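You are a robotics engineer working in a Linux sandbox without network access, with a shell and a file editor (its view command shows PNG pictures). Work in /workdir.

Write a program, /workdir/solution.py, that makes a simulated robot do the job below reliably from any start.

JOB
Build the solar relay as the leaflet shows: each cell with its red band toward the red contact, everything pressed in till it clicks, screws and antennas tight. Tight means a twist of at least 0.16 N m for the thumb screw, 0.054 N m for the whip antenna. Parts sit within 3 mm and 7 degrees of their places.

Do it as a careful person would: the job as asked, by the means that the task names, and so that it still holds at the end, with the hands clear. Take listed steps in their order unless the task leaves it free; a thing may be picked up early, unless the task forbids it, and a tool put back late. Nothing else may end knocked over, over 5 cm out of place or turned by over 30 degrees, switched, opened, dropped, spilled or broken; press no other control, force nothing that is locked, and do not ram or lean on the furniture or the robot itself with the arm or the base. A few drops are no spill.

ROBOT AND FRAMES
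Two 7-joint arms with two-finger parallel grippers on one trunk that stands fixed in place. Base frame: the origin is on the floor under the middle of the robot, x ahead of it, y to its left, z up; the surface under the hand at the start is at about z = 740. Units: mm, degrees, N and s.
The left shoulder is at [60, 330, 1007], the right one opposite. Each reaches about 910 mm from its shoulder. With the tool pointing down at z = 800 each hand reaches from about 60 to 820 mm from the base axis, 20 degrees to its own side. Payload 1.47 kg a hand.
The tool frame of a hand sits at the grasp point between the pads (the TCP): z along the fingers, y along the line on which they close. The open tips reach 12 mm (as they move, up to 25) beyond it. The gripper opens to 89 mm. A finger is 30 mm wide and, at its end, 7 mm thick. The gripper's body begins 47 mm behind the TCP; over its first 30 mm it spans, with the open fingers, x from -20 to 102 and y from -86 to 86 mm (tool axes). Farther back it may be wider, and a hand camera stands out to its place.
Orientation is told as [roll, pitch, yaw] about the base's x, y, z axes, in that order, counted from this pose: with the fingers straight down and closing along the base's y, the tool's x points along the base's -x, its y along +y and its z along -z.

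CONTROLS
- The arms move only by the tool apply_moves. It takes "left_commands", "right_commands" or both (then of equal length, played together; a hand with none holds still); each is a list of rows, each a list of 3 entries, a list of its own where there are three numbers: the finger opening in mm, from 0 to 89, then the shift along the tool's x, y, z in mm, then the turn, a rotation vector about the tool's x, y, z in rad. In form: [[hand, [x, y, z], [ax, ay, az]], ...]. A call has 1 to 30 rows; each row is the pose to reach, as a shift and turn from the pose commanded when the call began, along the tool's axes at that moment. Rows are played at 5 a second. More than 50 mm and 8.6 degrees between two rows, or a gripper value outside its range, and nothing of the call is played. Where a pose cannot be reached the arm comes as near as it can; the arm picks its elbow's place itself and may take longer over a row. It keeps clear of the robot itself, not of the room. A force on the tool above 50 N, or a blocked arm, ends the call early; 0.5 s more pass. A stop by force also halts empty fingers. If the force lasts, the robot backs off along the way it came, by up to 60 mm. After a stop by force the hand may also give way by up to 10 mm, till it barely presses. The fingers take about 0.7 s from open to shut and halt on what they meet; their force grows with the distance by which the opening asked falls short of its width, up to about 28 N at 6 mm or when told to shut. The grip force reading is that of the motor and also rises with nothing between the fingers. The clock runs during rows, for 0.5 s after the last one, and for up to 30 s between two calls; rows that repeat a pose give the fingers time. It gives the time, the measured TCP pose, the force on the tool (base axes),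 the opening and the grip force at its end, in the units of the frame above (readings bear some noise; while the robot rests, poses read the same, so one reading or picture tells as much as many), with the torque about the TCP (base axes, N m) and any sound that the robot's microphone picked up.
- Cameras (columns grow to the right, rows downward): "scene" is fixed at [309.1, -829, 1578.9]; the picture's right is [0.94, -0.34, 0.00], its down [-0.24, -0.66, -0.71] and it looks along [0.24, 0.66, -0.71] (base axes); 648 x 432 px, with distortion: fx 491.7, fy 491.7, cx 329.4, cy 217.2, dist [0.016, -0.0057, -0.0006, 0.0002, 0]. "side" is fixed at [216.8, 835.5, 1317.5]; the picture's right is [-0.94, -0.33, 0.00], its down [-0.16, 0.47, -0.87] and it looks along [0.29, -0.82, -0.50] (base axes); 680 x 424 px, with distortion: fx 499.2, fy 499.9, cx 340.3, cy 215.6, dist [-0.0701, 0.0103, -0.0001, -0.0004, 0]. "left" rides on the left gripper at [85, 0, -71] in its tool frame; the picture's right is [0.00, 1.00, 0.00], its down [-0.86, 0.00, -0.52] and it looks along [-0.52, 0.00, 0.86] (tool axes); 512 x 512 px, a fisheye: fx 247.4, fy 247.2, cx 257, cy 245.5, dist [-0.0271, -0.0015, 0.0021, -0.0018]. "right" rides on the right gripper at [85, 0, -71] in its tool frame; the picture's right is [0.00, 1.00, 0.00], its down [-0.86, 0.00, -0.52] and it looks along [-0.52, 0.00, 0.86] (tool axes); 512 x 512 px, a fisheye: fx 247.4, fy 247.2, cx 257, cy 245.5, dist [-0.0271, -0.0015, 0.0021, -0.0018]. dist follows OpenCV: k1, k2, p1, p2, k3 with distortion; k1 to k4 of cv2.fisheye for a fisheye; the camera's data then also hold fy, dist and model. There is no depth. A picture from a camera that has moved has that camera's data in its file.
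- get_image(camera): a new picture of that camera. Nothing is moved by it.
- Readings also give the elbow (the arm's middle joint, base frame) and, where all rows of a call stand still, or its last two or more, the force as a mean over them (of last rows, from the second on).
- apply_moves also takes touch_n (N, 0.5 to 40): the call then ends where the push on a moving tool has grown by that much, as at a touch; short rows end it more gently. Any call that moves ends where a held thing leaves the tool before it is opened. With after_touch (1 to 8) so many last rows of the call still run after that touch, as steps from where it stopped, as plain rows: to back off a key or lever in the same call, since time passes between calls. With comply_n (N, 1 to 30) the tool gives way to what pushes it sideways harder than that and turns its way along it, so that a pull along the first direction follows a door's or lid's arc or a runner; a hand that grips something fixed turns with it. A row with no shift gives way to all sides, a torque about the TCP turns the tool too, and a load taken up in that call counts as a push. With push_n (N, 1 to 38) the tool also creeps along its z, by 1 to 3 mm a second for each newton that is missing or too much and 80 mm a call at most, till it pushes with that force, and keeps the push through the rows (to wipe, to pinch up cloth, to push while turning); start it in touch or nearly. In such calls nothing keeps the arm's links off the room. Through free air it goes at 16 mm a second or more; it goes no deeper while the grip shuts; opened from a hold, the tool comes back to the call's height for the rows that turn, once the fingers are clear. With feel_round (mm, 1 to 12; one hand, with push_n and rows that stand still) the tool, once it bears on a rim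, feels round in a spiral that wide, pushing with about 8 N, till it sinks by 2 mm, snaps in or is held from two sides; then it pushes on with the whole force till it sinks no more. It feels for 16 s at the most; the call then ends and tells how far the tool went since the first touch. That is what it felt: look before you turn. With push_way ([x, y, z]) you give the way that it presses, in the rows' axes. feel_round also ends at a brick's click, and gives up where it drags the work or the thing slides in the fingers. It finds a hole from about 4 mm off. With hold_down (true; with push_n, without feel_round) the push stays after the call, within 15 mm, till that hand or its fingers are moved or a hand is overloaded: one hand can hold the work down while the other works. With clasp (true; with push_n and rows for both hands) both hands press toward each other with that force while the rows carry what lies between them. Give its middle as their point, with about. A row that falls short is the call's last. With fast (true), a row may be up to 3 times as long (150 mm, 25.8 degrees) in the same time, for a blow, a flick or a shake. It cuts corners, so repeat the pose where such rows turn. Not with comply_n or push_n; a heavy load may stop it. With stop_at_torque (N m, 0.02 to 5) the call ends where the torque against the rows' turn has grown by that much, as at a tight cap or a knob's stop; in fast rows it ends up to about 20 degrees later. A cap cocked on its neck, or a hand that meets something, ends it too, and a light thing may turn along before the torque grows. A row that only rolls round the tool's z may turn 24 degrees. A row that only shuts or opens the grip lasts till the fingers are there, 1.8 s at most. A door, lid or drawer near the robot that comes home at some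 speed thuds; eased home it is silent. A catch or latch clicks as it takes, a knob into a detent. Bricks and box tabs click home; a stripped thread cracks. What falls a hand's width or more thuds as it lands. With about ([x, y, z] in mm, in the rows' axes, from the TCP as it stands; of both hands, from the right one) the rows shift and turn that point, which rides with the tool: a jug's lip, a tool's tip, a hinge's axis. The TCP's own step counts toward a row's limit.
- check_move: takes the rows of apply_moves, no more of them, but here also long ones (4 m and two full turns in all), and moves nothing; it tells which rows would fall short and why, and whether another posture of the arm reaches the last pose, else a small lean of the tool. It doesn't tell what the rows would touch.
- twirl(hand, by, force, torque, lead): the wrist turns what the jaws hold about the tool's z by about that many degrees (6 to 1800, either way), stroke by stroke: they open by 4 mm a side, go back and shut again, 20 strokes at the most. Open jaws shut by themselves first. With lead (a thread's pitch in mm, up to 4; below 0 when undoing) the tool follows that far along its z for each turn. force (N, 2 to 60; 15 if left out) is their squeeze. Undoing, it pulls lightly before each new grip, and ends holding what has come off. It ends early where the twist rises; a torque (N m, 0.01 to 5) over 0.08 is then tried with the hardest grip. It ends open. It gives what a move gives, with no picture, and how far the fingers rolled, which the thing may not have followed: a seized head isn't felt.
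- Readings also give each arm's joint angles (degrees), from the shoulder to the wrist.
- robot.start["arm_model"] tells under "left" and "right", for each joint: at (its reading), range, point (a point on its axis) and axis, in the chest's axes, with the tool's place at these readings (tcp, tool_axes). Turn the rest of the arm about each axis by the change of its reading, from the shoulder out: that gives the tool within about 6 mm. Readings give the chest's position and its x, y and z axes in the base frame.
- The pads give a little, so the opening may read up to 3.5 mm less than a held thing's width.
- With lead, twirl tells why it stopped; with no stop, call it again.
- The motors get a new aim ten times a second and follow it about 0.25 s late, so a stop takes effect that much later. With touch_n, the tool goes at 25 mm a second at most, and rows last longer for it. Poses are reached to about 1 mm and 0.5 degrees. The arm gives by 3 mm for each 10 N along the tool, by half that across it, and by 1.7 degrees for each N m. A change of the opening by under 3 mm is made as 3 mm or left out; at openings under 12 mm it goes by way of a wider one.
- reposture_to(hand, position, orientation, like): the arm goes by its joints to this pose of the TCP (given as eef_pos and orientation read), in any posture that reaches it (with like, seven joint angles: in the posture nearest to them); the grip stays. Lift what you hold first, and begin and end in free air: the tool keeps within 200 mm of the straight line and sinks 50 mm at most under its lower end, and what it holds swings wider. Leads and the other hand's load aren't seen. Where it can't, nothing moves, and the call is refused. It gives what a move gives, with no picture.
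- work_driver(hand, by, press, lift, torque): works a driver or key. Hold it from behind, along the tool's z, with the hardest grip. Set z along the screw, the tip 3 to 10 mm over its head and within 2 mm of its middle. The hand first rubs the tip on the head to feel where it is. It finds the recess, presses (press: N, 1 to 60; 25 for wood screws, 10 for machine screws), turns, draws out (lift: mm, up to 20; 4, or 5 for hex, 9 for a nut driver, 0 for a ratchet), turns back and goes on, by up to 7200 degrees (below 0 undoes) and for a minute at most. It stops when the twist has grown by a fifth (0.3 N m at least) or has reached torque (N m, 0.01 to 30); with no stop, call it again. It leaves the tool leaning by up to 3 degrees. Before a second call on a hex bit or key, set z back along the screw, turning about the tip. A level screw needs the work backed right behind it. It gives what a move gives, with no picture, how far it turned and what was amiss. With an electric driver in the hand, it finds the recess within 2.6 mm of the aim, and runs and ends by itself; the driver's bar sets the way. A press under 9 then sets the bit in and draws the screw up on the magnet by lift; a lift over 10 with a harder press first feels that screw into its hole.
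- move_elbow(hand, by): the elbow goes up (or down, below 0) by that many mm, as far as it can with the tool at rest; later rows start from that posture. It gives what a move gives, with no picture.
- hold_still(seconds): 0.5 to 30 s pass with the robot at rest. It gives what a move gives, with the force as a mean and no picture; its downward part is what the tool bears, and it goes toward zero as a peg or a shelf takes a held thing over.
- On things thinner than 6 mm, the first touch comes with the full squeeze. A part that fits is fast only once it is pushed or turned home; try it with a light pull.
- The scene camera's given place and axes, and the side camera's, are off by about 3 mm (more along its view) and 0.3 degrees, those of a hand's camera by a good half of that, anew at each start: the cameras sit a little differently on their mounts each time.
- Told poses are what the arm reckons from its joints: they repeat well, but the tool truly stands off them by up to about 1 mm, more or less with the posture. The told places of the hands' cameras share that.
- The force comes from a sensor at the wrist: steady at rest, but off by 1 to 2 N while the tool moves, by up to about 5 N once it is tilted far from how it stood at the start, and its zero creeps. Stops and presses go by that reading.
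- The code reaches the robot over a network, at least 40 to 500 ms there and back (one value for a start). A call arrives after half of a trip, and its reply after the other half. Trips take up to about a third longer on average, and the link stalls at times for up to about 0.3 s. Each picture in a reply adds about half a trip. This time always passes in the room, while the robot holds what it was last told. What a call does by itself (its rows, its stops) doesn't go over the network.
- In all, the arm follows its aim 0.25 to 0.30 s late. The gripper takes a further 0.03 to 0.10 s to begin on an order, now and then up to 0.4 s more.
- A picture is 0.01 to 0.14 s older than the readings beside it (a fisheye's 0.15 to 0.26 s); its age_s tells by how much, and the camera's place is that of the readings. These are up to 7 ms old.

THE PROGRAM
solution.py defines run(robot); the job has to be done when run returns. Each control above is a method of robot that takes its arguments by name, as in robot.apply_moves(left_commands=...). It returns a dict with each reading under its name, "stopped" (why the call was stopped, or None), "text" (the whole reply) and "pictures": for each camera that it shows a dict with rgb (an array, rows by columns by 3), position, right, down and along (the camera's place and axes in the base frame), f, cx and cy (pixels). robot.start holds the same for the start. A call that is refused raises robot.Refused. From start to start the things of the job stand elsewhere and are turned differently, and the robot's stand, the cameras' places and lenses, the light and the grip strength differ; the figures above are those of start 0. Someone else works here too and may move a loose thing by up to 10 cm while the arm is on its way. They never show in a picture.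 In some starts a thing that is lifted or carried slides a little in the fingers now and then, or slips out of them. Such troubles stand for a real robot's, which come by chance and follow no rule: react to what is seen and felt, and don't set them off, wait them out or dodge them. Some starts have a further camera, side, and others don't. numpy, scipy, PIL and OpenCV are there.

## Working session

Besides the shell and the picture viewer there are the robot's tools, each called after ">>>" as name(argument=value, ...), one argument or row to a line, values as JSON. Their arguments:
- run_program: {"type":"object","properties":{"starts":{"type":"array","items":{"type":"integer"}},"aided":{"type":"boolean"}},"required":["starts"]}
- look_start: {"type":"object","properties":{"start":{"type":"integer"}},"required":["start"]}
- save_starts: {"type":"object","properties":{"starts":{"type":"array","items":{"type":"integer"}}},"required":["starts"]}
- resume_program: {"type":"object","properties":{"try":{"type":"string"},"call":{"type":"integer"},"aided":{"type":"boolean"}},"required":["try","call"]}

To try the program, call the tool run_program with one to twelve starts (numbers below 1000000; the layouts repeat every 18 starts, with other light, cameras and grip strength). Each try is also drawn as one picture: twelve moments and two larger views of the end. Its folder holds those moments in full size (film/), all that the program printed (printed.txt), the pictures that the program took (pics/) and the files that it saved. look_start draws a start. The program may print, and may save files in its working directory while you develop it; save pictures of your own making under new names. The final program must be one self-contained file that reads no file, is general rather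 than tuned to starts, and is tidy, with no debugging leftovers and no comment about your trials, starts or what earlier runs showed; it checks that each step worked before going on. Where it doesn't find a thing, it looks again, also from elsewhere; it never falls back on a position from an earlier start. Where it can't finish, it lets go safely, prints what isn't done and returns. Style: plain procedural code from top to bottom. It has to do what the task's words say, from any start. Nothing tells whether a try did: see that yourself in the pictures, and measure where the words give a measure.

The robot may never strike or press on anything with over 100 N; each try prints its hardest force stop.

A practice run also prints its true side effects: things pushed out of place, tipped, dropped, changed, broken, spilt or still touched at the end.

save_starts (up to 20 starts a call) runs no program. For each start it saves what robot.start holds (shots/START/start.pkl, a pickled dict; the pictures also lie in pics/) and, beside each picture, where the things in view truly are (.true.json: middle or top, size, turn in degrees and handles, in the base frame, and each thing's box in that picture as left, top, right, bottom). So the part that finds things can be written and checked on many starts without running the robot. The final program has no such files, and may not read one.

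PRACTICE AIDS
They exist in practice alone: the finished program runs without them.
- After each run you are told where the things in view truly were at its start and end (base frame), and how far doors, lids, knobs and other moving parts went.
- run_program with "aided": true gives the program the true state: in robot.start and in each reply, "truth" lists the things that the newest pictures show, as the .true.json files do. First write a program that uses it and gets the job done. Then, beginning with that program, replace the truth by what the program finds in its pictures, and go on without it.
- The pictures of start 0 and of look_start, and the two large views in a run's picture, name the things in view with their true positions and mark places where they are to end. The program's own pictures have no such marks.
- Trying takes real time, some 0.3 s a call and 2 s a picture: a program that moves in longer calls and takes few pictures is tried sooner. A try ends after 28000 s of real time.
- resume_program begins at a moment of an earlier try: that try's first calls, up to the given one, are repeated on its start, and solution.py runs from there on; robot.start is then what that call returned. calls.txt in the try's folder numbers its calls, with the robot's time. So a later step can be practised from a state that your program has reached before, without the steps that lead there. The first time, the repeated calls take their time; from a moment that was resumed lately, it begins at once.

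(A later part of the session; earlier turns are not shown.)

```bash
cd /workdir; cat src/35_things.py
```

```text
# ---------------------------------------------------------------- the things' measures

SOCKETS = dict(radio=(22, 26), position=(66, 26), charger=(22, -26), sensor=(66, -26))
PLUGS = dict(radio=(21, 15, 9), position=(17, 11, 11), charger=(23, 16, 6), sensor=(15, 8, 8))
CANS = dict(radio=(16, 17, 18.6), position=(17, 17, 18.6), charger=(16, 16, 19.6), sensor=(14, 18, 19.6))
CELL_BAYS = (-68, -30)
KEEPER_POSTS = ((-49, 22), (-49, -22))
RINGS = ((-11, 44), (-11, -44))
FUSE_SLOT = (-49, -48)
EARS = ((-103, -20), (103, -20))
JACKS = ((-74, 40), (74, 40))
VENT = (0, 45)
RACK_PEGS = (-46, -88)
FIXED = ("case0", "tray0", "rack0")


def wedge(x, y, measures, margin, zs, colour, **more):
    """A module's keyed plug, or with a margin its socket."""
    wide, narrow, deep = (measure / 2 + margin for measure in measures)
    return prism([(x - narrow, y - deep), (x + narrow, y - deep), (x + wide, y + deep), (x - wide, y + deep)],
                 *zs, colour, **more)


def module(kind, colour, can_colour):
    length, width, top = CANS[kind]
    return [wedge(0, 0, PLUGS[kind], 0, (0, 8), "black"), block(0, 0, 28, 32, (8, 9.6), colour),
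            block(0, 1.5, length, width, (9.6, top), can_colour)]


def case_solids():
    solids = [block(0, 0, 184, 114, (0, 4), "slate"), box((2, 86), (-48, 48), (6.5, 8.5), "board")]
    for side in (-1, 1):
        solids += [block(0, side * 58.5, 190, 3, (0, 19.5), "slate"), block(side * 93.5, 0, 3, 114, (0, 19.5), "slate"),
                   label(0, side * 58.5, 190, 3, 19.5, "pink"), label(side * 93.5, 0, 3, 114, 19.5, "pink")]
        solids += [rod(end * 88.5, side * 53.5, 5.6, (4, 25), "slate") for end in (-1, 1)]
    for x, y in EARS:
        solids += [rod(x, y, 18, (0, 20), "grey"), hole(x, y, 5.3, 20)]
    for x, y in RINGS:
        solids += [rod(x, y, 22.3, (4, 15.6), "white"), hole(x, y, 16.7, 15.6, "slate")]
    for x in CELL_BAYS:
        solids += [label(x, 11, 14, 14, 4, "red"), label(x, -11, 14, 14, 4, "black"), label(x, -7.5, 10, 5, 4.1, "white"),
                   block(x, 36, 18, 6, (4, 26), "red"), block(x, -36, 18, 6, (4, 26), "black")]
        solids += [block(x, y, 24, 8, (4, 12), "black") for y in (-22, 22)]
    for x, y in KEEPER_POSTS:
        solids += [block(x, y, 10, 10, (4, 27), "black"), block(x, y, 5.2, 5.2, (27, 36), "black")]
    for name, (x, y) in SOCKETS.items():
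        solids += [wedge(x, y, PLUGS[name], 2, (8.5, 15.7), "black")]
    return solids + [block(*FUSE_SLOT, 22.4, 9, (4, 18.3), "black")]


def lid_solids():
    solids = [block(0, 0, 190, 120, (0, 30), "grey"), block(0, 0, 24, 18, (30, 50), "grey"),
              rod(*VENT, 16, (30, 36.5), "grey"), hole(*VENT, 10.5, 36.5, "grey")]
    for x, y in EARS:
        solids += [rod(x, y, 17, (0, 30), "grey"), hole(x, y, 6, 30)]
    for x, y in JACKS:
        solids += [rod(x, y, 10, (30, 32), "brass"), rod(x, y, 6, (32, 38), "brass")]
    return solids


def tray_solids():
    nests = [block(-50, y, 14, 22, (6, 13), "slate") for y in (-70, -22, 26, 74)]
    nests += [block(x, y, 14, 22, (6, 20), "slate") for x in (-4, 44) for y in (23, 70)]
    nests += [rod(44, y, 22, (6, 14), "slate") for y in (-26, -73)] + [block(-2, -49, 8, 22, (6, 13), "slate")]
    return [block(0, 0, 136, 184, (0, 5.5), "slate")] + nests


def leaflet_solids():
    return [box((0, 297), (-210, 210), (-3, 0), "paper", place=shift(z=4) @ turn("y", -61)),
            prism([(8, 0), (195, 0), (145, 245)], -207, 207, "grey", place=turn("x", 90))]


def room_solids():
    """The wall behind the bench and the bin on the next bench, from the middle of the bench's top."""
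    return [box((400, 440), (-800, 900), (0, 700), "grey"), box((240, 388), (625, 880), (0, 125), "yellow")]


def all_solids():
    return dict(
        case=case_solids(), lid=lid_solids(), tray=tray_solids(),
        radio=module("radio", "blue", "steel"), position=module("position", "purple", "steel"),
        charger=module("charger", "red", "black"), sensor=module("sensor", "yellow", "steel"),
        cell=[rod(0, 0, 18, (-32.5, -19.5), "teal"), rod(0, 0, 18, (-19.5, -12.5), "black"),
              rod(0, 0, 18, (-12.5, 12.5), "teal"), rod(0, 0, 18, (12.5, 19.5), "red"), rod(0, 0, 18, (19.5, 32.5), "teal"),
              hole(0, 0, 13, 32.5, "steel"), hole(0, 0, 13, -32.5, "steel")],
        fuse=[block(0, 0, 16, 3, (0, 7.5), "steel"), block(0, 0, 19, 6, (7.5, 20), "orange")],
        capsule=[rod(0, 0, 16, (0, 4.3), "cream"), rod(0, 0, 16, (4.3, 6.8), "slate"), rod(0, 0, 16, (6.8, 23.2), "cream"),
                 rod(0, 0, 16, (23.2, 25.7), "slate"), rod(0, 0, 16, (25.7, 30), "cream")],
        keeper=[block(0, 0, 62, 13, (0, 12), "white"), label(0, 0, 5.6, 5.6, 0, "grey")],
        screw=[rod(0, 0, 5, (0, 40), "steel"), rod(0, 0, 23, (40, 52), "black")],
        vent=[rod(0, 0, 8.5, (0, 6), "green"), rod(0, 0, 18, (6, 16), "green"), rod(0, 0, 18, (16, 18), "green", taper=0.83)],
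        panel=[block(0, 0, 30, 24, (0, 11), "black"), block(0, 0, 112, 56, (11, 17), "slate"),
               label(0, 0, 106, 50, 17, "navy")],
        leaflet=leaflet_solids(), bin=[block(0, 0, 148, 240, (0, 125), "green")], room=room_solids(),
        bench=[block(0, 0, 800, 1200, (-2, 0), "mat")],
        unseen=[box((270, 1100), (-1000, 700), (0, 125), "grey"), box((790, 1100), (-1000, 700), (0, 280), "grey")],
        antenna=[rod(0, 0, 14, (0, 7), "brass"), rod(0, 0, 13, (7, 30), "black"), rod(0, 0, 10.2, (30, 94), "black", taper=0.88)],
        rack=[block(0, 0, 50, 206, (0, 5.5), "slate"), rod(0, 88, 11.5, (5.5, 46), "slate"),
              rod(0, 40, 11.5, (5.5, 46), "slate"), rod(0, -4, 15, (5.5, 13), "slate")],
    )


def all_seats():
    """The leaflet's steps in their order: each part's kind and its pose in the case."""
    seats = [(kind, shift(x, y, 8.5)) for kind, (x, y) in SOCKETS.items()]
    seats += [("fuse", shift(*FUSE_SLOT, 10.8))] + [("cell", shift(x, 0, 17) @ turn("x", -90)) for x in CELL_BAYS]
    seats += [("capsule", shift(x, y, 4)) for x, y in RINGS] + [("keeper", shift(x, y, 27)) for x, y in KEEPER_POSTS]
    seats += [("lid", shift(z=20))] + [("screw", shift(x, y, 10)) for x, y in EARS]
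    seats += [("panel", shift(z=59)), ("vent", shift(*VENT, 50.5))]
    return seats + [("antenna", shift(x, y, 52)) for x, y in JACKS]


@functools.cache
def rests(kind):
    """The ways in which a thing can lie on a level top, with its middle over the origin."""
    tilts = dict(cell=[("x", 90)], fuse=[("x", 90)], screw=[("x", 90), ("x", 180)], capsule=[("x", 0), ("x", 90)],
                 keeper=[("x", 0), ("x", 90), ("x", 180)], vent=[("x", 0), ("x", 90), ("x", 180)],
                 antenna=[("x", 0), ("x", 91)], panel=[("x", 0), ("x", 180)]).get(kind, [("x", 0)])
    if kind in SOCKETS:
        tilts += [("x", 35), ("x", -35), ("x", 180), ("x", 132), ("x", -124), ("y", 121), ("y", -121)]
    part, poses = STATE["models"][kind], []
    for tilt in tilts:
        pose = turn(*tilt) @ shift(*-part["middle"])
        poses.append(lifted(pose, -carry(pose, part["corners"])[:, 2].min()))
    return poses


def look_alikes(kind):
    """Turns about a thing's middle that change its looks only a little."""
    count = 4 if kind in SOCKETS else 2 if kind in ("lid", "tray") else 1
    return [turn("z", 360 * k / count) for k in range(count)]


def tips(opening):
    """How far the fingertips stand beyond the TCP."""
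    return math.sqrt(55 ** 2 - (opening / 2 - 9) ** 2) - 30.3


def finger_solids(opening):
    """The ends of both fingers in the tool frame: pad, plate and rib."""
    end, inner = tips(opening), opening / 2 + 0.2
    bends = np.radians([0, 30, 60, 90])
    solids = []
    for side in (np.eye(4), turn("z", 180)):
        for radius, ys in ((3.1, (-inner - 1.9, -inner)), (4.5, (-inner - 6.6, -inner - 1.9))):
            corner = np.c_[11.5 + radius * np.cos(bends), end - 4.5 + radius * np.sin(bends)]
            half = np.r_[[(11.5 + radius, end - 34)], corner]
            solids.append(prism(np.r_[half, half[::-1] * [-1, 1]], *ys, "black", place=side @ turn("x", 90)))
        solids.append(box((-8, 8), (inner + 6.6, inner + 13.6), (end - 34, end - 12), "black", place=side))
    return solids


def hand_boxes(opening):
    """The gripper behind its fingers' ends, without the camera."""
    end, inner = tips(opening), opening / 2
    outer = 59 + 0.32 * opening
    boxes = [((-27, 30), (-53, 53), (-80, -44)), ((-38, 38), (-54, 54), (-230, -80)), ((-59, -38), (-22, 22), (-120, -80))]
    for side in (-1, 1):
        boxes += [((-16, 16), sorted((side * inner, side * (inner + 21))), (end - 70, end - 32)),
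                  ((-10, 10), sorted((side * (inner + 20), side * outer)), (end - 95, end - 45))]
    return boxes


def hand_shape(opening, fingers=True):
    return shape([box(*sides, "black") for sides in hand_boxes(opening)] + (finger_solids(opening) if fingers else []))


def box_points(sides, pitch):
    """A grid of points on the faces of a box."""
    lines = [np.linspace(low, high, math.ceil((high - low) / pitch) + 1) for low, high in sides]
    points = np.stack(np.meshgrid(*lines), -1).reshape(-1, 3)
    return points[(points[:, :, None] == np.array(sides)).any((1, 2))]


@functools.cache
def hand_points(opening):
    """Points on the fingers' ends, and on the rest of the hand with its camera."""
    end, inner = tips(opening), opening / 2
    finger = np.r_[box_points(((-15, 15), (inner + 0.5, inner + 7), (end - 7, end)), 3.8),
                   box_points(((-15, 15), (inner + 0.5, inner + 7), (end - 32, end - 12)), 7),
                   box_points(((-8, 8), (inner + 7, inner + 13.5), (end - 32, end - 12)), 7)]
    camera = [((73, 112), (-16, 16), (-100, -62)), ((30, 95), (-12, 12), (-150, -100))]
    body = np.concatenate([box_points(sides, 15) for sides in hand_boxes(opening) + camera])
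    return np.r_[finger, finger * [1, -1, 1]], body


def all_models():
    return {kind: model_of(solids, 10 if kind in ("bench", "room", "unseen", "leaflet") else 2.5)
            for kind, solids in all_solids().items()}
```

```bash
cd /workdir; cat src/40_vision.py src/50_room.py src/55_motion.py
```

```text
# ---------------------------------------------------------------- pictures

MOUNT = shift(85, 0, -71) @ turn("y", -31.1) @ turn("z", 90)


def colour_tables():
    """For each colour, how well each of 32^3 pixel values fits it in some light."""
    cube = (np.indices((32, 32, 32)).reshape(3, -1).T * 8 + 4).astype(np.float32)
    tables = []
    for colour, dim, bright, sheen in COLOURS.values():
        best = np.full(len(cube), np.inf, np.float32)
        for light, white in itertools.product(np.linspace(dim, bright, 14), np.linspace(0, sheen, 5 if sheen else 1)):
            off = cube - np.minimum(np.array(colour) * light + white * np.array([1, 0.97, 0.9]), 252).astype(np.float32)
            level = off.mean(1, keepdims=True)
            best = np.minimum(best, ((off - level) ** 2).sum(1) / 8 ** 2 + level[:, 0] ** 2 / 10 ** 2)
        tables.append(np.exp(-best / 2))
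    return np.array(tables)


def bins(rgb):
    levels = np.clip(rgb, 0, 255).astype(np.int32) >> 3
    return levels[..., 0] * 1024 + levels[..., 1] * 32 + levels[..., 2]


def pixels(view, points):
    """Where points in the camera's frame show in its fisheye picture."""
    x, y, z = points[..., 0], points[..., 1], points[..., 2]
    off = np.sqrt(x * x + y * y) + 1e-9
    angle = np.arctan2(off, z)
    square = angle * angle
    k = [float(value) for value in view["dist"]]
    scale = angle * (1 + square * (k[0] + square * (k[1] + square * (k[2] + square * k[3])))) / off
    return np.stack([float(view["cx"]) + float(view["f"]) * x * scale, float(view["cy"]) + float(view["fy"]) * y * scale], -1)


def rays(view, places):
    """The directions in the camera's frame that pixels look along."""
    x, y = (places[..., 0] - view["cx"]) / view["f"], (places[..., 1] - view["cy"]) / view["fy"]
    bent = np.hypot(x, y) + 1e-9
    angle, k = bent, view["dist"]
    for _ in range(5):
        square = angle * angle
        angle = bent / (1 + square * (k[0] + square * (k[1] + square * (k[2] + square * k[3]))))
    return np.stack([x / bent * np.sin(angle), y / bent * np.sin(angle), np.cos(angle)], -1)


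def sample(image, places):
    flat = places.reshape(len(places), -1, 2).astype(np.float32)
    values = cv2.remap(image, flat[..., 0], flat[..., 1], cv2.INTER_LINEAR, borderMode=cv2.BORDER_REPLICATE)
    return values.reshape(places.shape[:-1] + image.shape[2:])


def framed(view, places):
    return np.hypot(places[..., 0] - 255.5, places[..., 1] - 255.5) < 246


def covered(view, points, screens):
    """Which points (camera frame) lie behind the screens, a list of (model, pose in the base frame)."""
    hidden = np.zeros(len(points), bool)
    ranges = np.linalg.norm(points, axis=1)
    for model, pose in screens:
        local = inverse(pose) @ view["camera"]
        ways = (points / ranges[:, None]) @ local[:3, :3].T
        middle = model["middle"] - local[:3, 3]
        near = ~hidden & (middle @ middle - np.maximum(ways @ middle, 0) ** 2 < model["radius"] ** 2)
        if near.any():
            hidden[near] = cast(model, local[:3, 3], ways[near])[0] < ranges[near] - 1.0
    return hidden


def outline(view, model, pose, screens):
    """The model's edge points that show: model points, pixels, normals there, and the colours on both sides."""
    edges = model["edges"]
    seen = inverse(view["camera"]) @ pose
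    eye = inverse(seen)[:3, 3]
    edges = edges[facing(edges, unit(eye - edges[:, :3])) & framed(view, pixels(view, carry(seen, edges[:, :3])))]
    points = carry(seen, edges[:, :3])
    edges = edges[~covered(view, points + 0.6 * unit(points), [(model, pose)])
                  & ~covered(view, points, screens + [view["hand"]])]
    points = carry(seen, edges[:, :3])
    places = pixels(view, points)
    normals = unit(pixels(view, carry(seen, edges[:, :3] + 0.1 * edges[:, 3:6])) - places)[:, ::-1] * [1, -1]
    sides, keep = [], np.ones(len(edges), bool)
    for sign in (-1, 1):
        beside = rays(view, places + sign * 1.3 * normals)
        depth, first = cast(model, eye, beside @ seen[:3, :3])
        sides.append(np.where(np.isinf(depth), -1, model["colours"][first]))
        beside = rays(view, places + sign * 2.5 * normals)
        keep &= ~covered(view, beside * np.linalg.norm(points, axis=1, keepdims=True), [view["hand"]])
    keep &= (sides[0] >= 0) | (sides[1] >= 0)
    return dict(points=edges[keep, :3], places=places[keep], normals=normals[keep], before=sides[0][keep],
                after=sides[1][keep], solid=edges[keep, 12].astype(int))


def match_edges(view, model, pose, reach, screens):
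    """Looks across each edge point, up to reach pixels, for the step in colour that the model expects."""
    found = outline(view, model, pose, screens)
    found["view"] = view
    count = len(found["points"])
    if count == 0:
        return dict(found, targets=np.zeros((0, 2)), weights=np.zeros(0), offsets=np.zeros(0), worth=np.zeros(0))
    steps = np.arange(-reach - 1.5, reach + 1.6, 0.5)
    lines = found["places"][:, None] + steps[:, None] * found["normals"][:, None]
    along = found["normals"][:, None, ::-1] * [1, -1]
    profile = sum(sample(view["image"], lines + side * along) for side in (-1, 0, 1)) / 3
    slope = np.linalg.norm(profile[:, 2:] - profile[:, :-2], axis=2) / (0.5 + profile[:, 1:-1].mean(2) / 240)
    kinds = bins(profile)
    before, after = found["before"][:, None], found["after"][:, None]
    fit_before = np.where(before >= 0, STATE["tables"][before, kinds[:, :-6]], 1 - 0.5 * STATE["tables"][after, kinds[:, :-6]])
    fit_after = np.where(after >= 0, STATE["tables"][after, kinds[:, 6:]], 1 - 0.5 * STATE["tables"][before, kinds[:, 6:]])
    here, left, right = slope[:, 2:-2], slope[:, 1:-3], slope[:, 3:-1]
    scores = (here >= left) * (here >= right) * np.maximum(here - 5, 0) / (here + 15) * (0.2 + 0.8 * fit_before) * (0.2 + 0.8 * fit_after)
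    best = np.arange(count), (scores / (1 + (steps[3:-3] / reach) ** 2)).argmax(1)
    bend = np.maximum(2 * here[best] - left[best] - right[best], 1e-3)
    found["offsets"] = steps[3:-3][best[1]] + np.clip(0.25 * (right[best] - left[best]) / bend, -0.25, 0.25)
    found["targets"] = found["places"] + found["offsets"][:, None] * found["normals"]
    found["worth"] = np.where(found["before"] == found["after"], 0.3, 1.0)
    found["weights"] = scores[best] * found["worth"]
    return found


def misses(found, seen):
    """Pixel distances of the matched edges when the model stands at seen in the camera's frame."""
    return ((pixels(found["view"], carry(seen, found["points"])) - found["targets"]) * found["normals"]).sum(1)


def adjust(residuals, weights, start, leeway, width):
    """Robust least squares; leeway says how far each value may be from 0."""
    values = np.array(start, float)
    for _ in range(4):
        now = residuals(values)
        slopes = np.array([(residuals(values + step) - now) / 1e-3 for step in np.diag(leeway) * 1e-3]).T
        trust = weights / (1 + (now / width) ** 2) ** 2
        values -= leeway * np.linalg.solve(slopes.T @ (trust[:, None] * slopes) + np.eye(len(values)),
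                                           slopes.T @ (trust * now) + values / leeway)
    return values


def fit(sights, pose, leeway, reaches=(6, 4, 2.5, 1.5), screens=(), axes=np.eye(4)):
    """Moves a model till its edges lie on the pictures' edges. Sights are pairs of a view and the model in it;
    leeway is in mm and degrees along and about the axes. Gives the pose and the share of edges borne out."""
    pivot = shift(*carry(pose, sights[0][1]["middle"]))
    pivot[:3, :3] = axes[:3, :3]
    local = inverse(pivot) @ pose
    leeway = np.r_[leeway[:3], np.radians(leeway[3:])]
    values = np.zeros(6)
    frames = [inverse(view["camera"]) @ pivot for view, _ in sights]

    def residuals(six):
        moved = twist(six) @ local
        return np.concatenate([misses(found, frame @ moved) for found, frame in zip(founds, frames)])

    for reach in reaches:
        founds = [match_edges(view, shown, pivot @ twist(values) @ local, reach, list(screens)) for view, shown in sights]
        weights = np.concatenate([found["weights"] for found in founds])
        values = adjust(residuals, weights, values, leeway, 0.6 * reach)
    worth = np.concatenate([found["worth"] for found in founds])
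    support = (np.minimum(weights / 0.4, worth) * np.exp(-residuals(values) ** 2 / 1.2)).sum() / (worth.sum() + 5)
    return pivot @ twist(values) @ local, support


# ---------------------------------------------------------------- room for the hands

MAP_CORNER = np.array([0, -1150])
MAP_SIZE = np.array([1200, 2000])


def add(kind, pose):
    name = kind + str(sum(thing["kind"] == kind for thing in STATE["things"].values()))
    STATE["things"][name] = dict(name=name, kind=kind, pose=pose, hand=None)
    return STATE["things"][name]


def model(thing):
    return STATE["models"][thing["kind"]]


def middle(thing):
    return carry(thing["pose"], model(thing)["middle"])


def standing(*without):
    """The things whose places are known, but for those in a hand and the given ones."""
    return [thing for thing in STATE["things"].values()
            if thing["pose"] is not None and thing["hand"] is None and not any(thing is other for other in without)]


@functools.lru_cache(200)
def footprint(kind, numbers):
    """For each solid of a thing at a pose: where its patch of the height map begins, and the heights."""
    pose, patches = np.reshape(numbers, (4, 4)), []
    for piece in STATE["models"][kind]["pieces"]:
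        corners = carry(pose, piece["corners"])[:, :2] - MAP_CORNER
        low = np.clip(corners.min(0).astype(int) - 1, 0, MAP_SIZE - 1)
        high = np.clip(corners.max(0).astype(int) + 3, low + 1, MAP_SIZE)
        cells = np.indices(high - low).reshape(2, -1).T + low + MAP_CORNER
        origins = carry(inverse(pose), np.c_[cells, np.full(len(cells), 2000.0)])
        patches.append((low, 2000 - cast(piece, origins, -pose[None, 2, :3])[0].reshape(high - low)))
    return patches


def relief(things):
    """Height maps of these things on the table: as they are, and grown sideways by 4 and by 14 mm."""
    heights = np.full(MAP_SIZE, TABLE, np.float32)
    for thing in things:
        for (x, y), tops in footprint(thing["kind"], tuple(thing["pose"].flat)):
            patch = heights[x:x + tops.shape[0], y:y + tops.shape[1]]
            np.maximum(patch, tops, out=patch)
    near = cv2.dilate(heights, cv2.getStructuringElement(cv2.MORPH_ELLIPSE, (9, 9)))
    return heights, near, cv2.dilate(near, np.ones((19, 19), np.uint8))


def above(heights, points):
    """How far the lowest of each row of points stays above a height map."""
    cells = np.clip((points[..., :2] - MAP_CORNER + 0.5).astype(int), 0, MAP_SIZE - 1)
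    return (points[..., 2] - heights[cells[..., 0], cells[..., 1]]).min(-1)


def headroom(heights, poses, points):
    poses = np.asarray(poses, np.float32).reshape(-1, 4, 4)
    return above(heights, points.astype(np.float32) @ np.swapaxes(poses[:, :3, :3], 1, 2) + poses[:, None, :3, 3])


def arm_room(maps, hand, joints):
    """How far the wrist and forearm stay above everything."""
    places = chain(hand, joints)[1]
    spine = np.stack([places[:, 4] + share * (places[:, 3] - places[:, 4]) for share in (0, 0.2, 0.4, 0.7)], 1)
    around = np.array([(50, 0, -20), (-50, 0, -20), (0, 50, -20), (0, -50, -20), (0, 0, -58)])
    return above(maps[2], (spine[:, :, None] + around).reshape(len(joints), -1, 3))


def held(hand):
    return next((thing for thing in STATE["things"].values() if thing["hand"] == hand), None)


def travel_points(hand):
    """Points on the hand as it is now, and on what it holds."""
    fingers, body = hand_points(round(opening(hand)))
    points = [fingers[::3], body]
    thing = held(hand)
    if thing is not None:
        points.append(carry(thing["hold"], model(thing)["skin"]["points"][::3]))
    return np.concatenate(points)


# ---------------------------------------------------------------- moving

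class Trouble(Exception):
    """A step went wrong in a way that a new look and a new try may mend."""


def order(control, **arguments):
    """Calls a control and keeps its readings."""
    try:
        reply = getattr(STATE["robot"], control)(**arguments)
    except STATE["robot"].Refused as refusal:
        raise Trouble(f"{control} was refused: {refusal}") from refusal
    STATE["now"] = {**STATE["now"], **reply}
    return reply


def tool(hand):
    pose = shift(*STATE["now"][hand + "_eef_pos"])
    pose[:3, :3] = Rotation.from_euler("xyz", STATE["now"][hand + "_orientation"], degrees=True).as_matrix()
    return pose @ DOWN


def opening(hand):
    return float(np.clip(STATE["now"][hand + "_opening"], 0, 89))


def force(hand):
    return np.array(STATE["now"][hand + "_force"])


def rows_to(hand, goals, step, rest=0):
    """Rows along straight lines from the tool's measured pose through the goals."""
    poses = [tool(hand)]
    for goal in goals:
        length, angle = apart(poses[-1], goal)
        poses += list(between(poses[-1], goal, max(1, math.ceil(length / step), math.ceil(angle / 8))))
    sixes = [untwist(inverse(poses[0]) @ pose) for pose in poses[1:] + poses[-1:] * rest]
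    return [[STATE["grip"][hand], six[:3].tolist(), six[3:].tolist()] for six in sixes]


def move(hand, *goals, step=35, rest=0, **options):
    while len(rows_to(hand, goals, step, rest)) > 30 and step < 45:
        step *= 1.1
    reply = order("apply_moves", **{hand + "_commands": rows_to(hand, goals, step, rest)}, **options)
    check_load(hand)
    return reply


def check_load(hand):
    """Notices a part that has left the fingers."""
    thing = held(hand)
    if thing is not None and opening(hand) < 0.45 * thing["width"]:
        thing.update(hand=None, pose=None, last=tool(hand) @ thing["hold"])
        raise Trouble(f"the {thing['name']} slipped out of the fingers")


def glide(hand, *goals, step=35):
    """A move through free air."""
    reply = move(hand, *goals, step=step)
    if reply["stopped"]:
        raise Trouble("a move was stopped: " + reply["stopped"])


def settle(hand, goal, within=0.3):
    for _ in range(3):
        length, angle = apart(tool(hand), goal)
        if length < within and angle < 0.3:
            return
        glide(hand, goal, step=15)
    if apart(tool(hand), goal)[0] > 2:
        raise Trouble("the arm falls short of its goal")


def set_grip(hand, width):
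    STATE["grip"][hand] = float(width)
    order("apply_moves", **{hand + "_commands": [[float(width), [0, 0, 0], [0, 0, 0]]]})


def swing(hand, pose, joints):
    angles = Rotation.from_matrix((pose @ DOWN)[:3, :3]).as_euler("xyz", degrees=True)
    reply = order("reposture_to", hand=hand, position=pose[:3, 3].tolist(), orientation=angles.tolist(),
                  like=joints.tolist())
    check_load(hand)
    if reply["stopped"]:
        raise Trouble("a swing was stopped: " + reply["stopped"])


def ways_out(hand, pose, maps, points):
    """Poses above and nearer to the shoulder that a straight move reaches: pose, joint angles, detour."""
    inward = (STATE["arms"][hand]["point"][0] - pose[:3, 3]) * [1, 1, 0]
    spare = max(np.linalg.norm(inward) - 380, 0)
    steps = [(0, 0), (20, 0), (45, 0), (75, 0), (110, 0), (45, 40), (80, 70), (130, 60), (130, 170), (190, 260)]
    poses = [shift(*(rise * UP + min(pull, spare) * unit(inward))) @ pose for rise, pull in steps]
    joints, costs = postures(hand, poses)
    least = min(headroom(maps[1], pose, points)[0] - 1, 8)
    return [(end, angles, rise + pull / 2) for end, angles, cost, (rise, pull) in zip(poses, joints, costs, steps)
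            if np.isfinite(cost) and headroom(maps[1], between(pose, end, 20), points).min() > least]


def swing_is_clear(hand, start, end, maps, points):
    joints = np.linspace(start, end, 40)
    poses = chain(hand, joints)[0]
    places = poses[:, :3, 3]
    bulge = np.linalg.norm(places - np.linspace(places[0], places[-1], 40), axis=1).max()
    return (bulge < 170 and places[:, 2].min() > min(places[0, 2], places[-1, 2]) - 40
            and headroom(maps[2], poses, points).min() > 18 and arm_room(maps, hand, joints).min() > 15)


def travel(hand, goal):
    """Takes the tool to a pose in free air, passing over everything no higher than is needed."""
    for other in HANDS:
        if other != hand and not STATE["aside"][other]:
            park(other)
    STATE["aside"][hand] = False
    go_over(hand, goal)


def go_over(hand, goal):
    maps, points = relief(standing()), travel_points(hand)
    here, now = tool(hand), np.array(STATE["now"][hand + "_joint angles"])
    ends = ways_out(hand, goal, maps, points)
    if not ends:
        raise Trouble("a pose is out of reach")
    least = min(headroom(maps[1], [here, goal], points).min() - 1, 10)
    if (np.abs(ends[0][1] - now).max() < 25 and apart(here, goal)[0] < 160
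            and headroom(maps[1], between(here, goal, 25), points).min() > least):
        return glide(hand, goal)
    starts = ways_out(hand, here, maps, points)
    followed = solve(hand, [start for start, _, _ in starts], seeds=[now] * len(starts))[0] if starts else []
    starts = [(start, angles, detour) for (start, _, detour), angles in zip(starts, followed)] + [(here, now, 1)]
    for start, end in sorted(itertools.product(starts, ends), key=lambda pair: pair[0][2] + pair[1][2]):
        if swing_is_clear(hand, start[1], end[1], maps, points):
            if start[2] > 1:
                glide(hand, start[0])
            swing(hand, *end[:2])
            if end[2] > 0:
                glide(hand, goal, step=25)
            return
    raise Trouble("there is no clear way")


def park(hand):
    side = 1 if hand == "left" else -1
    go_over(hand, shift(330, side * 540, 1000) @ turn("z", 180 + side * 20) @ DOWN)
    STATE["aside"][hand] = True
```

```bash
cd /workdir; cat src/57_look.py src/58_search.py src/59_find.py
```

```text
# ---------------------------------------------------------------- looking

def view_from(hand, picture):
    view = {key: picture[key] for key in ("f", "fy", "cx", "cy", "dist")}
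    view.update(side=hand, tool=tool(hand), opening=opening(hand), camera=tool(hand) @ STATE["mounts"][hand],
                hand=(hand_shape(opening(hand)), tool(hand)), rgb=picture["rgb"])
    balance(view)
    return view


def balance(view):
    """Takes the camera's colour cast out of a picture and brings the table in it to the usual brightness."""
    view["image"] = (view["rgb"] * STATE["casts"][view["side"]]).astype(np.float32)
    some = view["image"][10:350:4, 30:480:4].reshape(-1, 3) + 1
    red, green, blue = some.T
    table = green[(np.abs(red / green - 1.11) < 0.09) & (np.abs(blue / green - 0.81) < 0.07) & (green > 60)]
    if len(table) > 200:
        view["image"] *= 160 / float(np.percentile(table, 60))


def find_cast(hand, views):
    """Finds a camera's colour cast from the mat, which covers the far half of the table."""
    spots = np.array(list(itertools.product(range(600, 780, 12), range(-600, 300, 12), [TABLE])))
    colours = []
    for view in views:
        points = carry(inverse(view["camera"]), spots)
        points = points[framed(view, pixels(view, points)) & ~covered(view, points, [view["hand"]])]
        if len(points):
            colours.append(sample(view["rgb"], pixels(view, points)) + 1.0)
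    colours = np.concatenate(colours)
    STATE["casts"][hand] = np.divide(COLOURS["mat"][0], 156) / np.median(colours / colours[:, 1:2], 0)
    for view in views:
        balance(view)


def look(hand):
    time.sleep(0.5)
    return view_from(hand, order("get_image", camera=hand)["pictures"][hand])


def calibrate(hand, views):
    """Finds how the camera sits on its mount from where the fingers show."""
    fingers = {width: model_of(finger_solids(width), 1.5) for width in {round(view["opening"], 1) for view in views}}
    sights = [(dict(view, camera=MOUNT, hand=(hand_shape(view["opening"], fingers=False), np.eye(4))),
               fingers[round(view["opening"], 1)]) for view in views]
    pose, support = fit(sights, np.eye(4), [3, 3, 3, 0.3, 0.3, 0.3], (12, 8, 5, 3, 2, 1.5))
    STATE["mounts"][hand] = inverse(pose) @ MOUNT
    for view in views:
        view["camera"] = view["tool"] @ STATE["mounts"][hand]
    return support


def screens(*without):
    """What may hide a thing: all others, held ones included."""
    things = [(model(thing), thing["pose"]) for thing in standing(*without)]
    return things + [(model(held(hand)), tool(hand) @ held(hand)["hold"]) for hand in HANDS
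                     if held(hand) is not None and not any(held(hand) is other for other in without)]


def viewpoints(hand, target, distance, maps):
    """Tool poses that put a point in the clear part of the hand's picture, and a cost for each."""
    aim = DOWN @ inverse(shift(*carry(MOUNT, [0, -0.2 * distance, distance])))
    poses = np.array([shift(*target) @ turn("z", yaw) @ turn("y", tilt) @ aim
                      for yaw in range(0, 360, 20) for tilt in (-15, 0, 20, 40, 55)])
    joints, costs = postures(hand, poses)
    room = np.minimum(headroom(maps[2], poses, travel_points(hand)), arm_room(maps, hand, joints))
    costs += np.abs(joints - STATE["now"][hand + "_joint angles"]).max(1) / 150
    return poses, np.where(room > 20, costs, np.inf)


# ---------------------------------------------------------------- searching the pictures

FIELD = np.stack(np.meshgrid(np.arange(200, 1000, 4.0), np.arange(-920, 560, 4.0), indexing="ij"), -1)
TUMBLES = Rotation.random(700, random_state=1).as_matrix()


def layer(view, shown, pose):
    """How far a shape lies along each ray of a half-size picture."""
    local = inverse(pose) @ view["camera"]
    ways, depth = view["rays"] @ local[:3, :3].T, np.full(256 * 256, np.inf, np.float32)

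    def meeting_ball(piece, among):
        centre = piece["middle"] - local[:3, 3]
        reach = centre @ centre - piece["radius"] ** 2
        return among if reach < 0 else among[ways[among] @ centre > math.sqrt(reach)]

    near = meeting_ball(shown, np.arange(len(ways)))
    for piece in shown.get("pieces", [shown]):
        some = meeting_ball(piece, near)
        if len(some):
            depth[some] = np.minimum(depth[some], cast(piece, local[:3, 3], ways[some])[0])
    return depth.reshape(256, 256)


def prepare(view):
    """Adds to a view its rays, the grain of its edges, and where the hand and the table top show."""
    places = np.indices((256, 256))[::-1].reshape(2, -1).T * 2 + 0.5
    view["rays"] = rays(view, places)
    smooth = cv2.GaussianBlur(view["image"], (0, 0), 0.7)
    across, down = (cv2.Sobel(smooth, -1, *axis) / (4 + smooth.mean(2, keepdims=True) / 30) for axis in ((1, 0), (0, 1)))
    grain = np.dstack([(down ** 2 - across ** 2).sum(2), -2 * (across * down).sum(2)])
    grain /= (across ** 2 + down ** 2).sum(2, keepdims=True) + 12 ** 2
    view["grain"] = cv2.GaussianBlur(grain, (0, 0), 0.8).reshape(-1, 2)
    view["bins"] = bins(view["image"])
    blind = np.isfinite(layer(view, *view["hand"])) | ~framed(view, places).reshape(256, 256)
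    view["blind"] = cv2.dilate(blind.astype(np.uint8), np.ones((3, 3), np.uint8)) > 0
    view["layers"] = {}


def evidence(view, thing):
    """What each pixel says for the thing's colours, against those of whatever else is known to show there;
    and how far each ray is free."""
    if "rays" not in view:
        prepare(view)
    layers = [np.full((256, 256), 5000, np.float32)]
    for other in standing(thing):
        key = other["kind"], other["pose"].tobytes()
        if key not in view["layers"]:
            view["layers"][key] = layer(view, model(other), other["pose"])
        layers.append(view["layers"][key])
    owners, depth = np.argmin(layers, 0), np.where(view["blind"], 0, np.min(layers, 0))
    owners[view["blind"]] = 0
    owners, depth = (np.repeat(np.repeat(half, 2, 0), 2, 1) for half in (owners, depth))
    usual = np.empty((512, 512), np.float32)
    for owner in np.flatnonzero(np.bincount(owners.ravel())):
        own = view["bins"][owners == owner]
        counts = ndimage.gaussian_filter(np.bincount(own, minlength=32 ** 3).reshape(32, 32, 32).astype(np.float32), 0.7)
        usual[owners == owner] = counts.ravel()[own] / (len(own) + 30) + 2e-6
    says = np.zeros((len(NAMES), 512, 512), np.float32)
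    for colour in np.unique(model(thing)["skin"]["colours"]):
        doubt, table = 0.55 if NAMES[colour] == "steel" else 0.15, STATE["tables"][colour]
        odds = doubt + (1 - doubt) * table[view["bins"]] / table.sum() / usual
        says[colour] = cv2.GaussianBlur(np.minimum(np.log(odds), 2.2), (0, 0), 0.6)
    return dict(view=view, says=says.reshape(len(NAMES), -1), depth=depth.ravel())


def cells_of(sight, points):
    """The pixels of points in the camera's frame, their numbers, and whether the points show there."""
    places = pixels(sight["view"], points)
    rounded = np.clip(places + 0.5, 0, 511).astype(np.int32)
    cells = rounded[..., 1] * 512 + rounded[..., 0]
    return places, cells, (points * points).sum(-1) < (sight["depth"][cells] + 4) ** 2


def rate(thing, sights, poses):
    """How well the thing at each pose explains the colours and edges in the sights; about 1 is a good match."""
    looks, count = model(thing)["looks"], model(thing)["looks"]["colours"].shape[1]
    scores, seen_share = np.zeros(len(poses)), np.zeros(len(poses))
    for sight in sights:
        seen = (inverse(sight["view"]["camera"]) @ poses).astype(np.float32)
        eyes = -np.einsum("nji,nj->ni", seen[:, :3, :3], seen[:, :3, 3]) - model(thing)["middle"]
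        nearest = (eyes @ SIGHTS.T).argmax(1)
        places, cells, shows = cells_of(sight, looks["points"][nearest] @ np.swapaxes(seen[:, :3, :3], 1, 2) + seen[:, None, :3, 3])
        colour = (sight["says"][looks["colours"][nearest], cells[:, :count]] * shows[:, :count]).mean(1)
        way = unit(places[:, 2 * count:] - places[:, count:2 * count])
        grain = sight["view"]["grain"][cells[:, count:2 * count]]
        edges = grain[..., 0] * (way[..., 0] ** 2 - way[..., 1] ** 2) + grain[..., 1] * 2 * way[..., 0] * way[..., 1]
        edges = ((edges - 0.12) * shows[:, count:2 * count]).mean(1)
        weight = 200 / np.linalg.norm(eyes, axis=1)
        scores += weight * (0.35 * colour * looks["area"][nearest] / looks["area"].mean()
                            + 1.6 * edges * looks["length"][nearest] / looks["length"].mean())
        seen_share += weight * (0.25 + 0.75 * shows.mean(1))
    return scores / (seen_share + 0.1)


def likely_spots(thing, sights, ground, around, count):
    """The places on the table where the thing's colours gather."""
    part = model(thing)
    cells = (FIELD - MAP_CORNER).astype(int)
    grid = np.dstack([FIELD, ground[cells[..., 0], cells[..., 1]] + rests(thing["kind"])[0][2] @ np.r_[part["middle"], 1]])
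    colours, amounts = np.unique(part["looks"]["colours"][SIGHTS[:, 2] > -0.3], return_counts=True)
    sums, weights = np.zeros((len(colours),) + FIELD.shape[:2]), np.full(FIELD.shape[:2], 0.1)
    for sight in sights:
        points = carry(inverse(sight["view"]["camera"]), grid).astype(np.float32)
        _, cells, shows = cells_of(sight, points)
        weight = shows * 300 ** 2 / (points * points).sum(-1)
        sums += np.maximum(sight["says"][colours[:, None, None], cells], 0) * weight
        weights += weight
    heat = sum(np.sqrt(amount * cv2.GaussianBlur(total / weights, (0, 0), part["radius"] / 9))
               for amount, total in zip(amounts, sums))
    heat *= np.linalg.norm(FIELD - around[0][:2], axis=2) < around[1]
    heat *= (np.abs(carry(inverse(STATE["things"]["bench0"]["pose"]), grid)) < (375, 580, 95)).all(2)
    spots = []
    while len(spots) < count and heat.max() > 0:
        spots.append(grid[np.unravel_index(heat.argmax(), heat.shape)])
        heat[np.linalg.norm(FIELD - spots[-1][:2], axis=2) < 1.1 * part["radius"]] = 0
    return spots


def best_sights(sights, spot, count=4):
    """The nearest sights that show the surroundings of a spot."""
    ranked = []
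    for sight in sights:
        points = carry(inverse(sight["view"]["camera"]), spot + 10 * SIGHTS[60::6])
        ranked.append(cells_of(sight, points)[2].mean() / np.linalg.norm(points[0]))
    return [sights[k] for k in np.argsort(ranked)[::-1][:count] if ranked[k] > 0.45 * max(ranked)]


def jiggled(poses, centre, shifts, turns, chance):
    """The poses shifted at random, and turned at random about the thing's middle."""
    moved = poses.copy()
    moved[:, :3, :3] = Rotation.from_rotvec(chance.normal(size=(len(poses), 3)) * turns).as_matrix() @ poses[:, :3, :3]
    moved[:, :3, 3] += (poses - moved)[:, :3, :3] @ centre + chance.normal(size=(len(poses), 3)) * shifts
    return moved


def climb(judge, poses, centre, shifts, turns):
    """Improves the best of many poses by ever smaller random steps; gives the best pose and its score."""
    chance, scores = np.random.default_rng(0), judge(poses)
    for size, kept in zip(np.geomspace(1, 0.08, 16), np.geomspace(24, 3, 16).astype(int)):
        best = np.argsort(-scores)[:kept]
        tries = np.repeat(poses[best], 200 // len(best), 0)
        steps = size * chance.uniform(0.3, 1.3, (len(tries), 1))
        steps[::200 // len(best)] = 0
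        tries = jiggled(tries, centre, steps * shifts, steps * turns, chance)
        rated = judge(tries).reshape(len(best), -1)
        poses, scores = tries.reshape(len(best), -1, 4, 4)[np.arange(len(best)), rated.argmax(1)], rated.max(1)
    return poses[scores.argmax()], scores.max()


def pose_at(thing, sights, spot, ground, tumbled):
    """The best pose near a spot, either among those of rest or among all, and its score."""
    part, radius = model(thing), model(thing)["radius"]
    feet = np.r_[part["skin"]["points"][::8], part["corners"][::max(1, len(part["corners"]) // 60)]]

    def judge(poses):
        gaps = headroom(ground, poses, feet)
        poses[:, 2, 3] -= gaps - np.clip(gaps, -1, 2.5) if tumbled else gaps
        return rate(thing, sights, poses) + 0.04 * poses[:, 2, 2]

    if tumbled:
        poses = np.tile(np.eye(4), (len(TUMBLES), 1, 1))
        poses[:, :3, :3], poses[:, :3, 3] = TUMBLES, -TUMBLES @ part["middle"]
    else:
        poses = np.array([turn("z", yaw) @ rest for yaw in range(0, 360, 10) for rest in rests(thing["kind"])])
    poses, chance = np.tile(shift(*spot[:2], TABLE) @ poses, (3000 // len(poses), 1, 1)), np.random.default_rng(0)
    poses = jiggled(poses, part["middle"], chance.uniform(0.1, 0.6, (len(poses), 1)) * [radius, radius, 0], 0, chance)
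    step = 0.15 * radius + 1.5
    return climb(judge, poses, part["middle"], np.array([step, step, 2 * tumbled]), 0.25 * np.array([tumbled, tumbled, 1]))


def grounded(thing, pose):
    """The pose raised or lowered a little, so that the thing rests on what is under it."""
    ground = cv2.erode(relief(standing(thing))[0], np.ones((5, 5), np.uint8))
    gap = headroom(ground, pose, np.r_[model(thing)["corners"], model(thing)["edges"][:, :3]])[0]
    return lifted(pose, -gap) if abs(gap) < 3.5 else pose


def sharpen(thing, views, pose, tilt):
    """Fits a pose and its look-alikes to the edges in the views; gives the one that they bear out best."""
    centre = shift(*model(thing)["middle"])
    fits = [fit([(view, model(thing)) for view in views], pose @ centre @ double @ inverse(centre), [3, 3, 1.5, tilt, tilt, 6],
                (5, 3.5, 2.5, 1.5), screens(thing)) for double in look_alikes(thing["kind"])]
    return max(fits, key=lambda fitted: fitted[1])[0]


def search(thing, views, around=((600, -150), 2000), count=14):
    """The thing's likeliest pose within a circle, by colours and edges in the views, and its score."""
    sights = [evidence(view, thing) for view in views]
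    ground = cv2.erode(relief(standing(thing))[0], np.ones((5, 5), np.uint8))
    best = dict(pose=None, score=0.0)
    for tried, spot in enumerate(likely_spots(thing, sights, ground, around, count)):
        if tried >= 3 and best["score"] > 0.8 or tried >= 4 and model(thing)["radius"] > 50:
            break
        near = best_sights(sights, spot)
        for tumbled in (False, True)[:1 if thing["name"] in FIXED else 2] if near else ():
            pose, score = pose_at(thing, near, spot, ground, tumbled)
            if score * (0.9 if tumbled else 1) > best["score"]:
                best = dict(pose=pose, score=score * (0.9 if tumbled else 1), tilt=6 if tumbled else 0.7, sights=near)
    if best["pose"] is None:
        return None, 0.0
    return sharpen(thing, [sight["view"] for sight in best["sights"]], best["pose"], best["tilt"]), best["score"]


def find_furniture(views):
    """Finds the bin and the leaflet along the back of the bench; the bin marks the bench's corner."""
    for kind in ("bin", "leaflet"):
        thing = add(kind, None)
        poses = np.array([shift(x, y, TABLE) for x in range(740, 980, 12) for y in range(-400, 500, 12)])
        judge = functools.partial(rate, thing, [evidence(view, thing) for view in views])
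        thing["pose"], _ = climb(judge, poses, np.zeros(3), np.array([8, 8, 0]), np.array([0, 0, 0.02]))
        if kind == "bin":
            for other in ("bench", "room"):
                add(other, shift(*thing["pose"][:3, 3] - (312, 440, 0)))


# ---------------------------------------------------------------- finding things

SURVEY = dict(right=[(430, -180), (430, -420), (430, -660), (690, -660), (690, -420), (690, -180)],
              left=[(430, 60), (690, 60), (690, 300), (430, 300)])
SEARCH_ORDER = ("case tray rack lid panel keeper keeper cell cell radio position charger sensor fuse vent "
                "screw screw capsule capsule").split()


def look_at(hand, spot, distance, earlier=()):
    """A picture of a spot from above, and from another side than the earlier views."""
    poses, costs = viewpoints(hand, spot, distance, relief(standing()))
    eyes = (poses @ MOUNT)[:, :3, 3]
    costs += np.degrees(np.arccos(np.clip(unit(eyes - spot)[:, 2], -1, 1))) / 25
    for view in earlier:
        costs += 3 * (np.linalg.norm(eyes - view["camera"][:3, 3], axis=1) < 0.45 * distance)
    if np.isinf(costs.min()):
        raise Trouble("a spot is out of sight")
    travel(hand, poses[costs.argmin()])
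    return look(hand)


def look_round(stations, distance, earlier=()):
    """Pictures of all those spots that can be seen; stations are pairs of a hand and a spot."""
    views = []
    for hand, spot in stations:
        try:
            views.append(look_at(hand, np.array([*spot[:2], TABLE]), distance, [*earlier, *views]))
        except Trouble as trouble:
            print(trouble)
    return views


def survey(earlier=()):
    return look_round([(hand, spot) for hand, spots in SURVEY.items() for spot in spots], 300, earlier)


def find_everything():
    views = {hand: [view_from(hand, STATE["robot"].start["pictures"][hand])] for hand in HANDS}
    for hand in HANDS:
        set_grip(hand, 25)
        calibrate(hand, views[hand] + [look(hand)])
    add("unseen", shift(z=TABLE))
    views = survey()
    del STATE["things"]["unseen0"]
    for hand in HANDS:
        find_cast(hand, [view for view in views if view["side"] == hand])
    find_furniture(views)
    for kind in SEARCH_ORDER:
        thing = add(kind, None)
        pose, score = search(thing, views)
        thing.update(pose=pose if score > 0.45 else None, last=STATE["things"]["bench0"]["pose"] if pose is None else pose)
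        if thing["pose"] is None:
            find_again(thing)
        if kind == "rack":
            for y in RACK_PEGS:
                add("antenna", thing["pose"] @ shift(0, y, 5.5))


def lose(thing, why):
    thing.update(last=thing["pose"], pose=None)
    raise Trouble(f"the {thing['kind']} {why}")


def find_again(thing):
    """Looks for a thing round its last place, then all over the bench."""
    spot = carry(thing["last"], model(thing)["middle"])
    views = look_round([("left" if spot[1] > 0 else "right", spot)] * 2, 200 + model(thing)["radius"])
    pose, score = search(thing, views, (spot, 200)) if views else (None, 0)
    if score < 0.62:
        pose, score = search(thing, views + survey(views))
    if score < 0.45:
        raise Trouble(f"the {thing['kind']} is nowhere to be seen")
    thing["pose"] = pose


def locate(thing, views):
    """Pins down a thing at close range; its pose is spun to lie nearest to the expected one."""
    pose, score = search(thing, views, (middle(thing), 25), count=1)
    if score < 0.45:
        lose(thing, "is not where it was")
    return min(pose @ spins(thing["kind"]), key=lambda spun: apart(spun, thing["pose"])[1])


def locate_case(views):
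    case = STATE["things"]["case0"]
    judge = functools.partial(rate, case, [evidence(view, case) for view in views])
    pose, score = climb(judge, case["pose"][None], np.zeros(3), np.array([3, 3, 0]), np.array([0, 0, 0.02]))
    pose, support = fit([(view, model(case)) for view in views], pose, [4, 4, 1.5, 0.3, 0.3, 2], screens=screens(case))
    note("case", views[-1], six(inverse(case["pose"]) @ pose), score, support)
    if score < 0.45:
        lose(case, "is not where it was")
    case["pose"] = pose


def check_hold(thing, view):
    """Finds how a part sits between the pads, where it can only slide and turn in their plane."""
    sights, centre = [evidence(view, thing)], model(thing)["middle"]
    known = carry(thing["hold"], centre)

    def judge(holds):
        slid = np.linalg.norm(carry(holds, centre) - known, axis=1)
        turned = np.linalg.norm(holds[:, :3, :3] - thing["hold"][:3, :3], axis=(1, 2))
        return rate(thing, sights, view["tool"] @ holds) - 0.01 * slid - 0.15 * turned

    chance = np.random.default_rng(0)
    sizes = chance.uniform(0, 1, (1500, 1))
    holds = jiggled(np.tile(thing["hold"], (1500, 1, 1)), centre, sizes * [6, 0, 6], sizes * [0, 0.35, 0], chance)
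    hold, score = climb(judge, holds, centre, np.array([2, 0, 2]), np.array([0, 0.08, 0]))
    pose, support = fit([(view, model(thing))], view["tool"] @ hold, [1.5, 0.3, 1.5, 0.3, 3, 0.3], (3, 2, 1.5), axes=view["tool"])
    note("hold", view, moved_by(thing, thing["hold"], hold), moved_by(thing, thing["hold"], inverse(view["tool"]) @ pose), score, support)
    thing["hold"] = inverse(view["tool"]) @ pose
```

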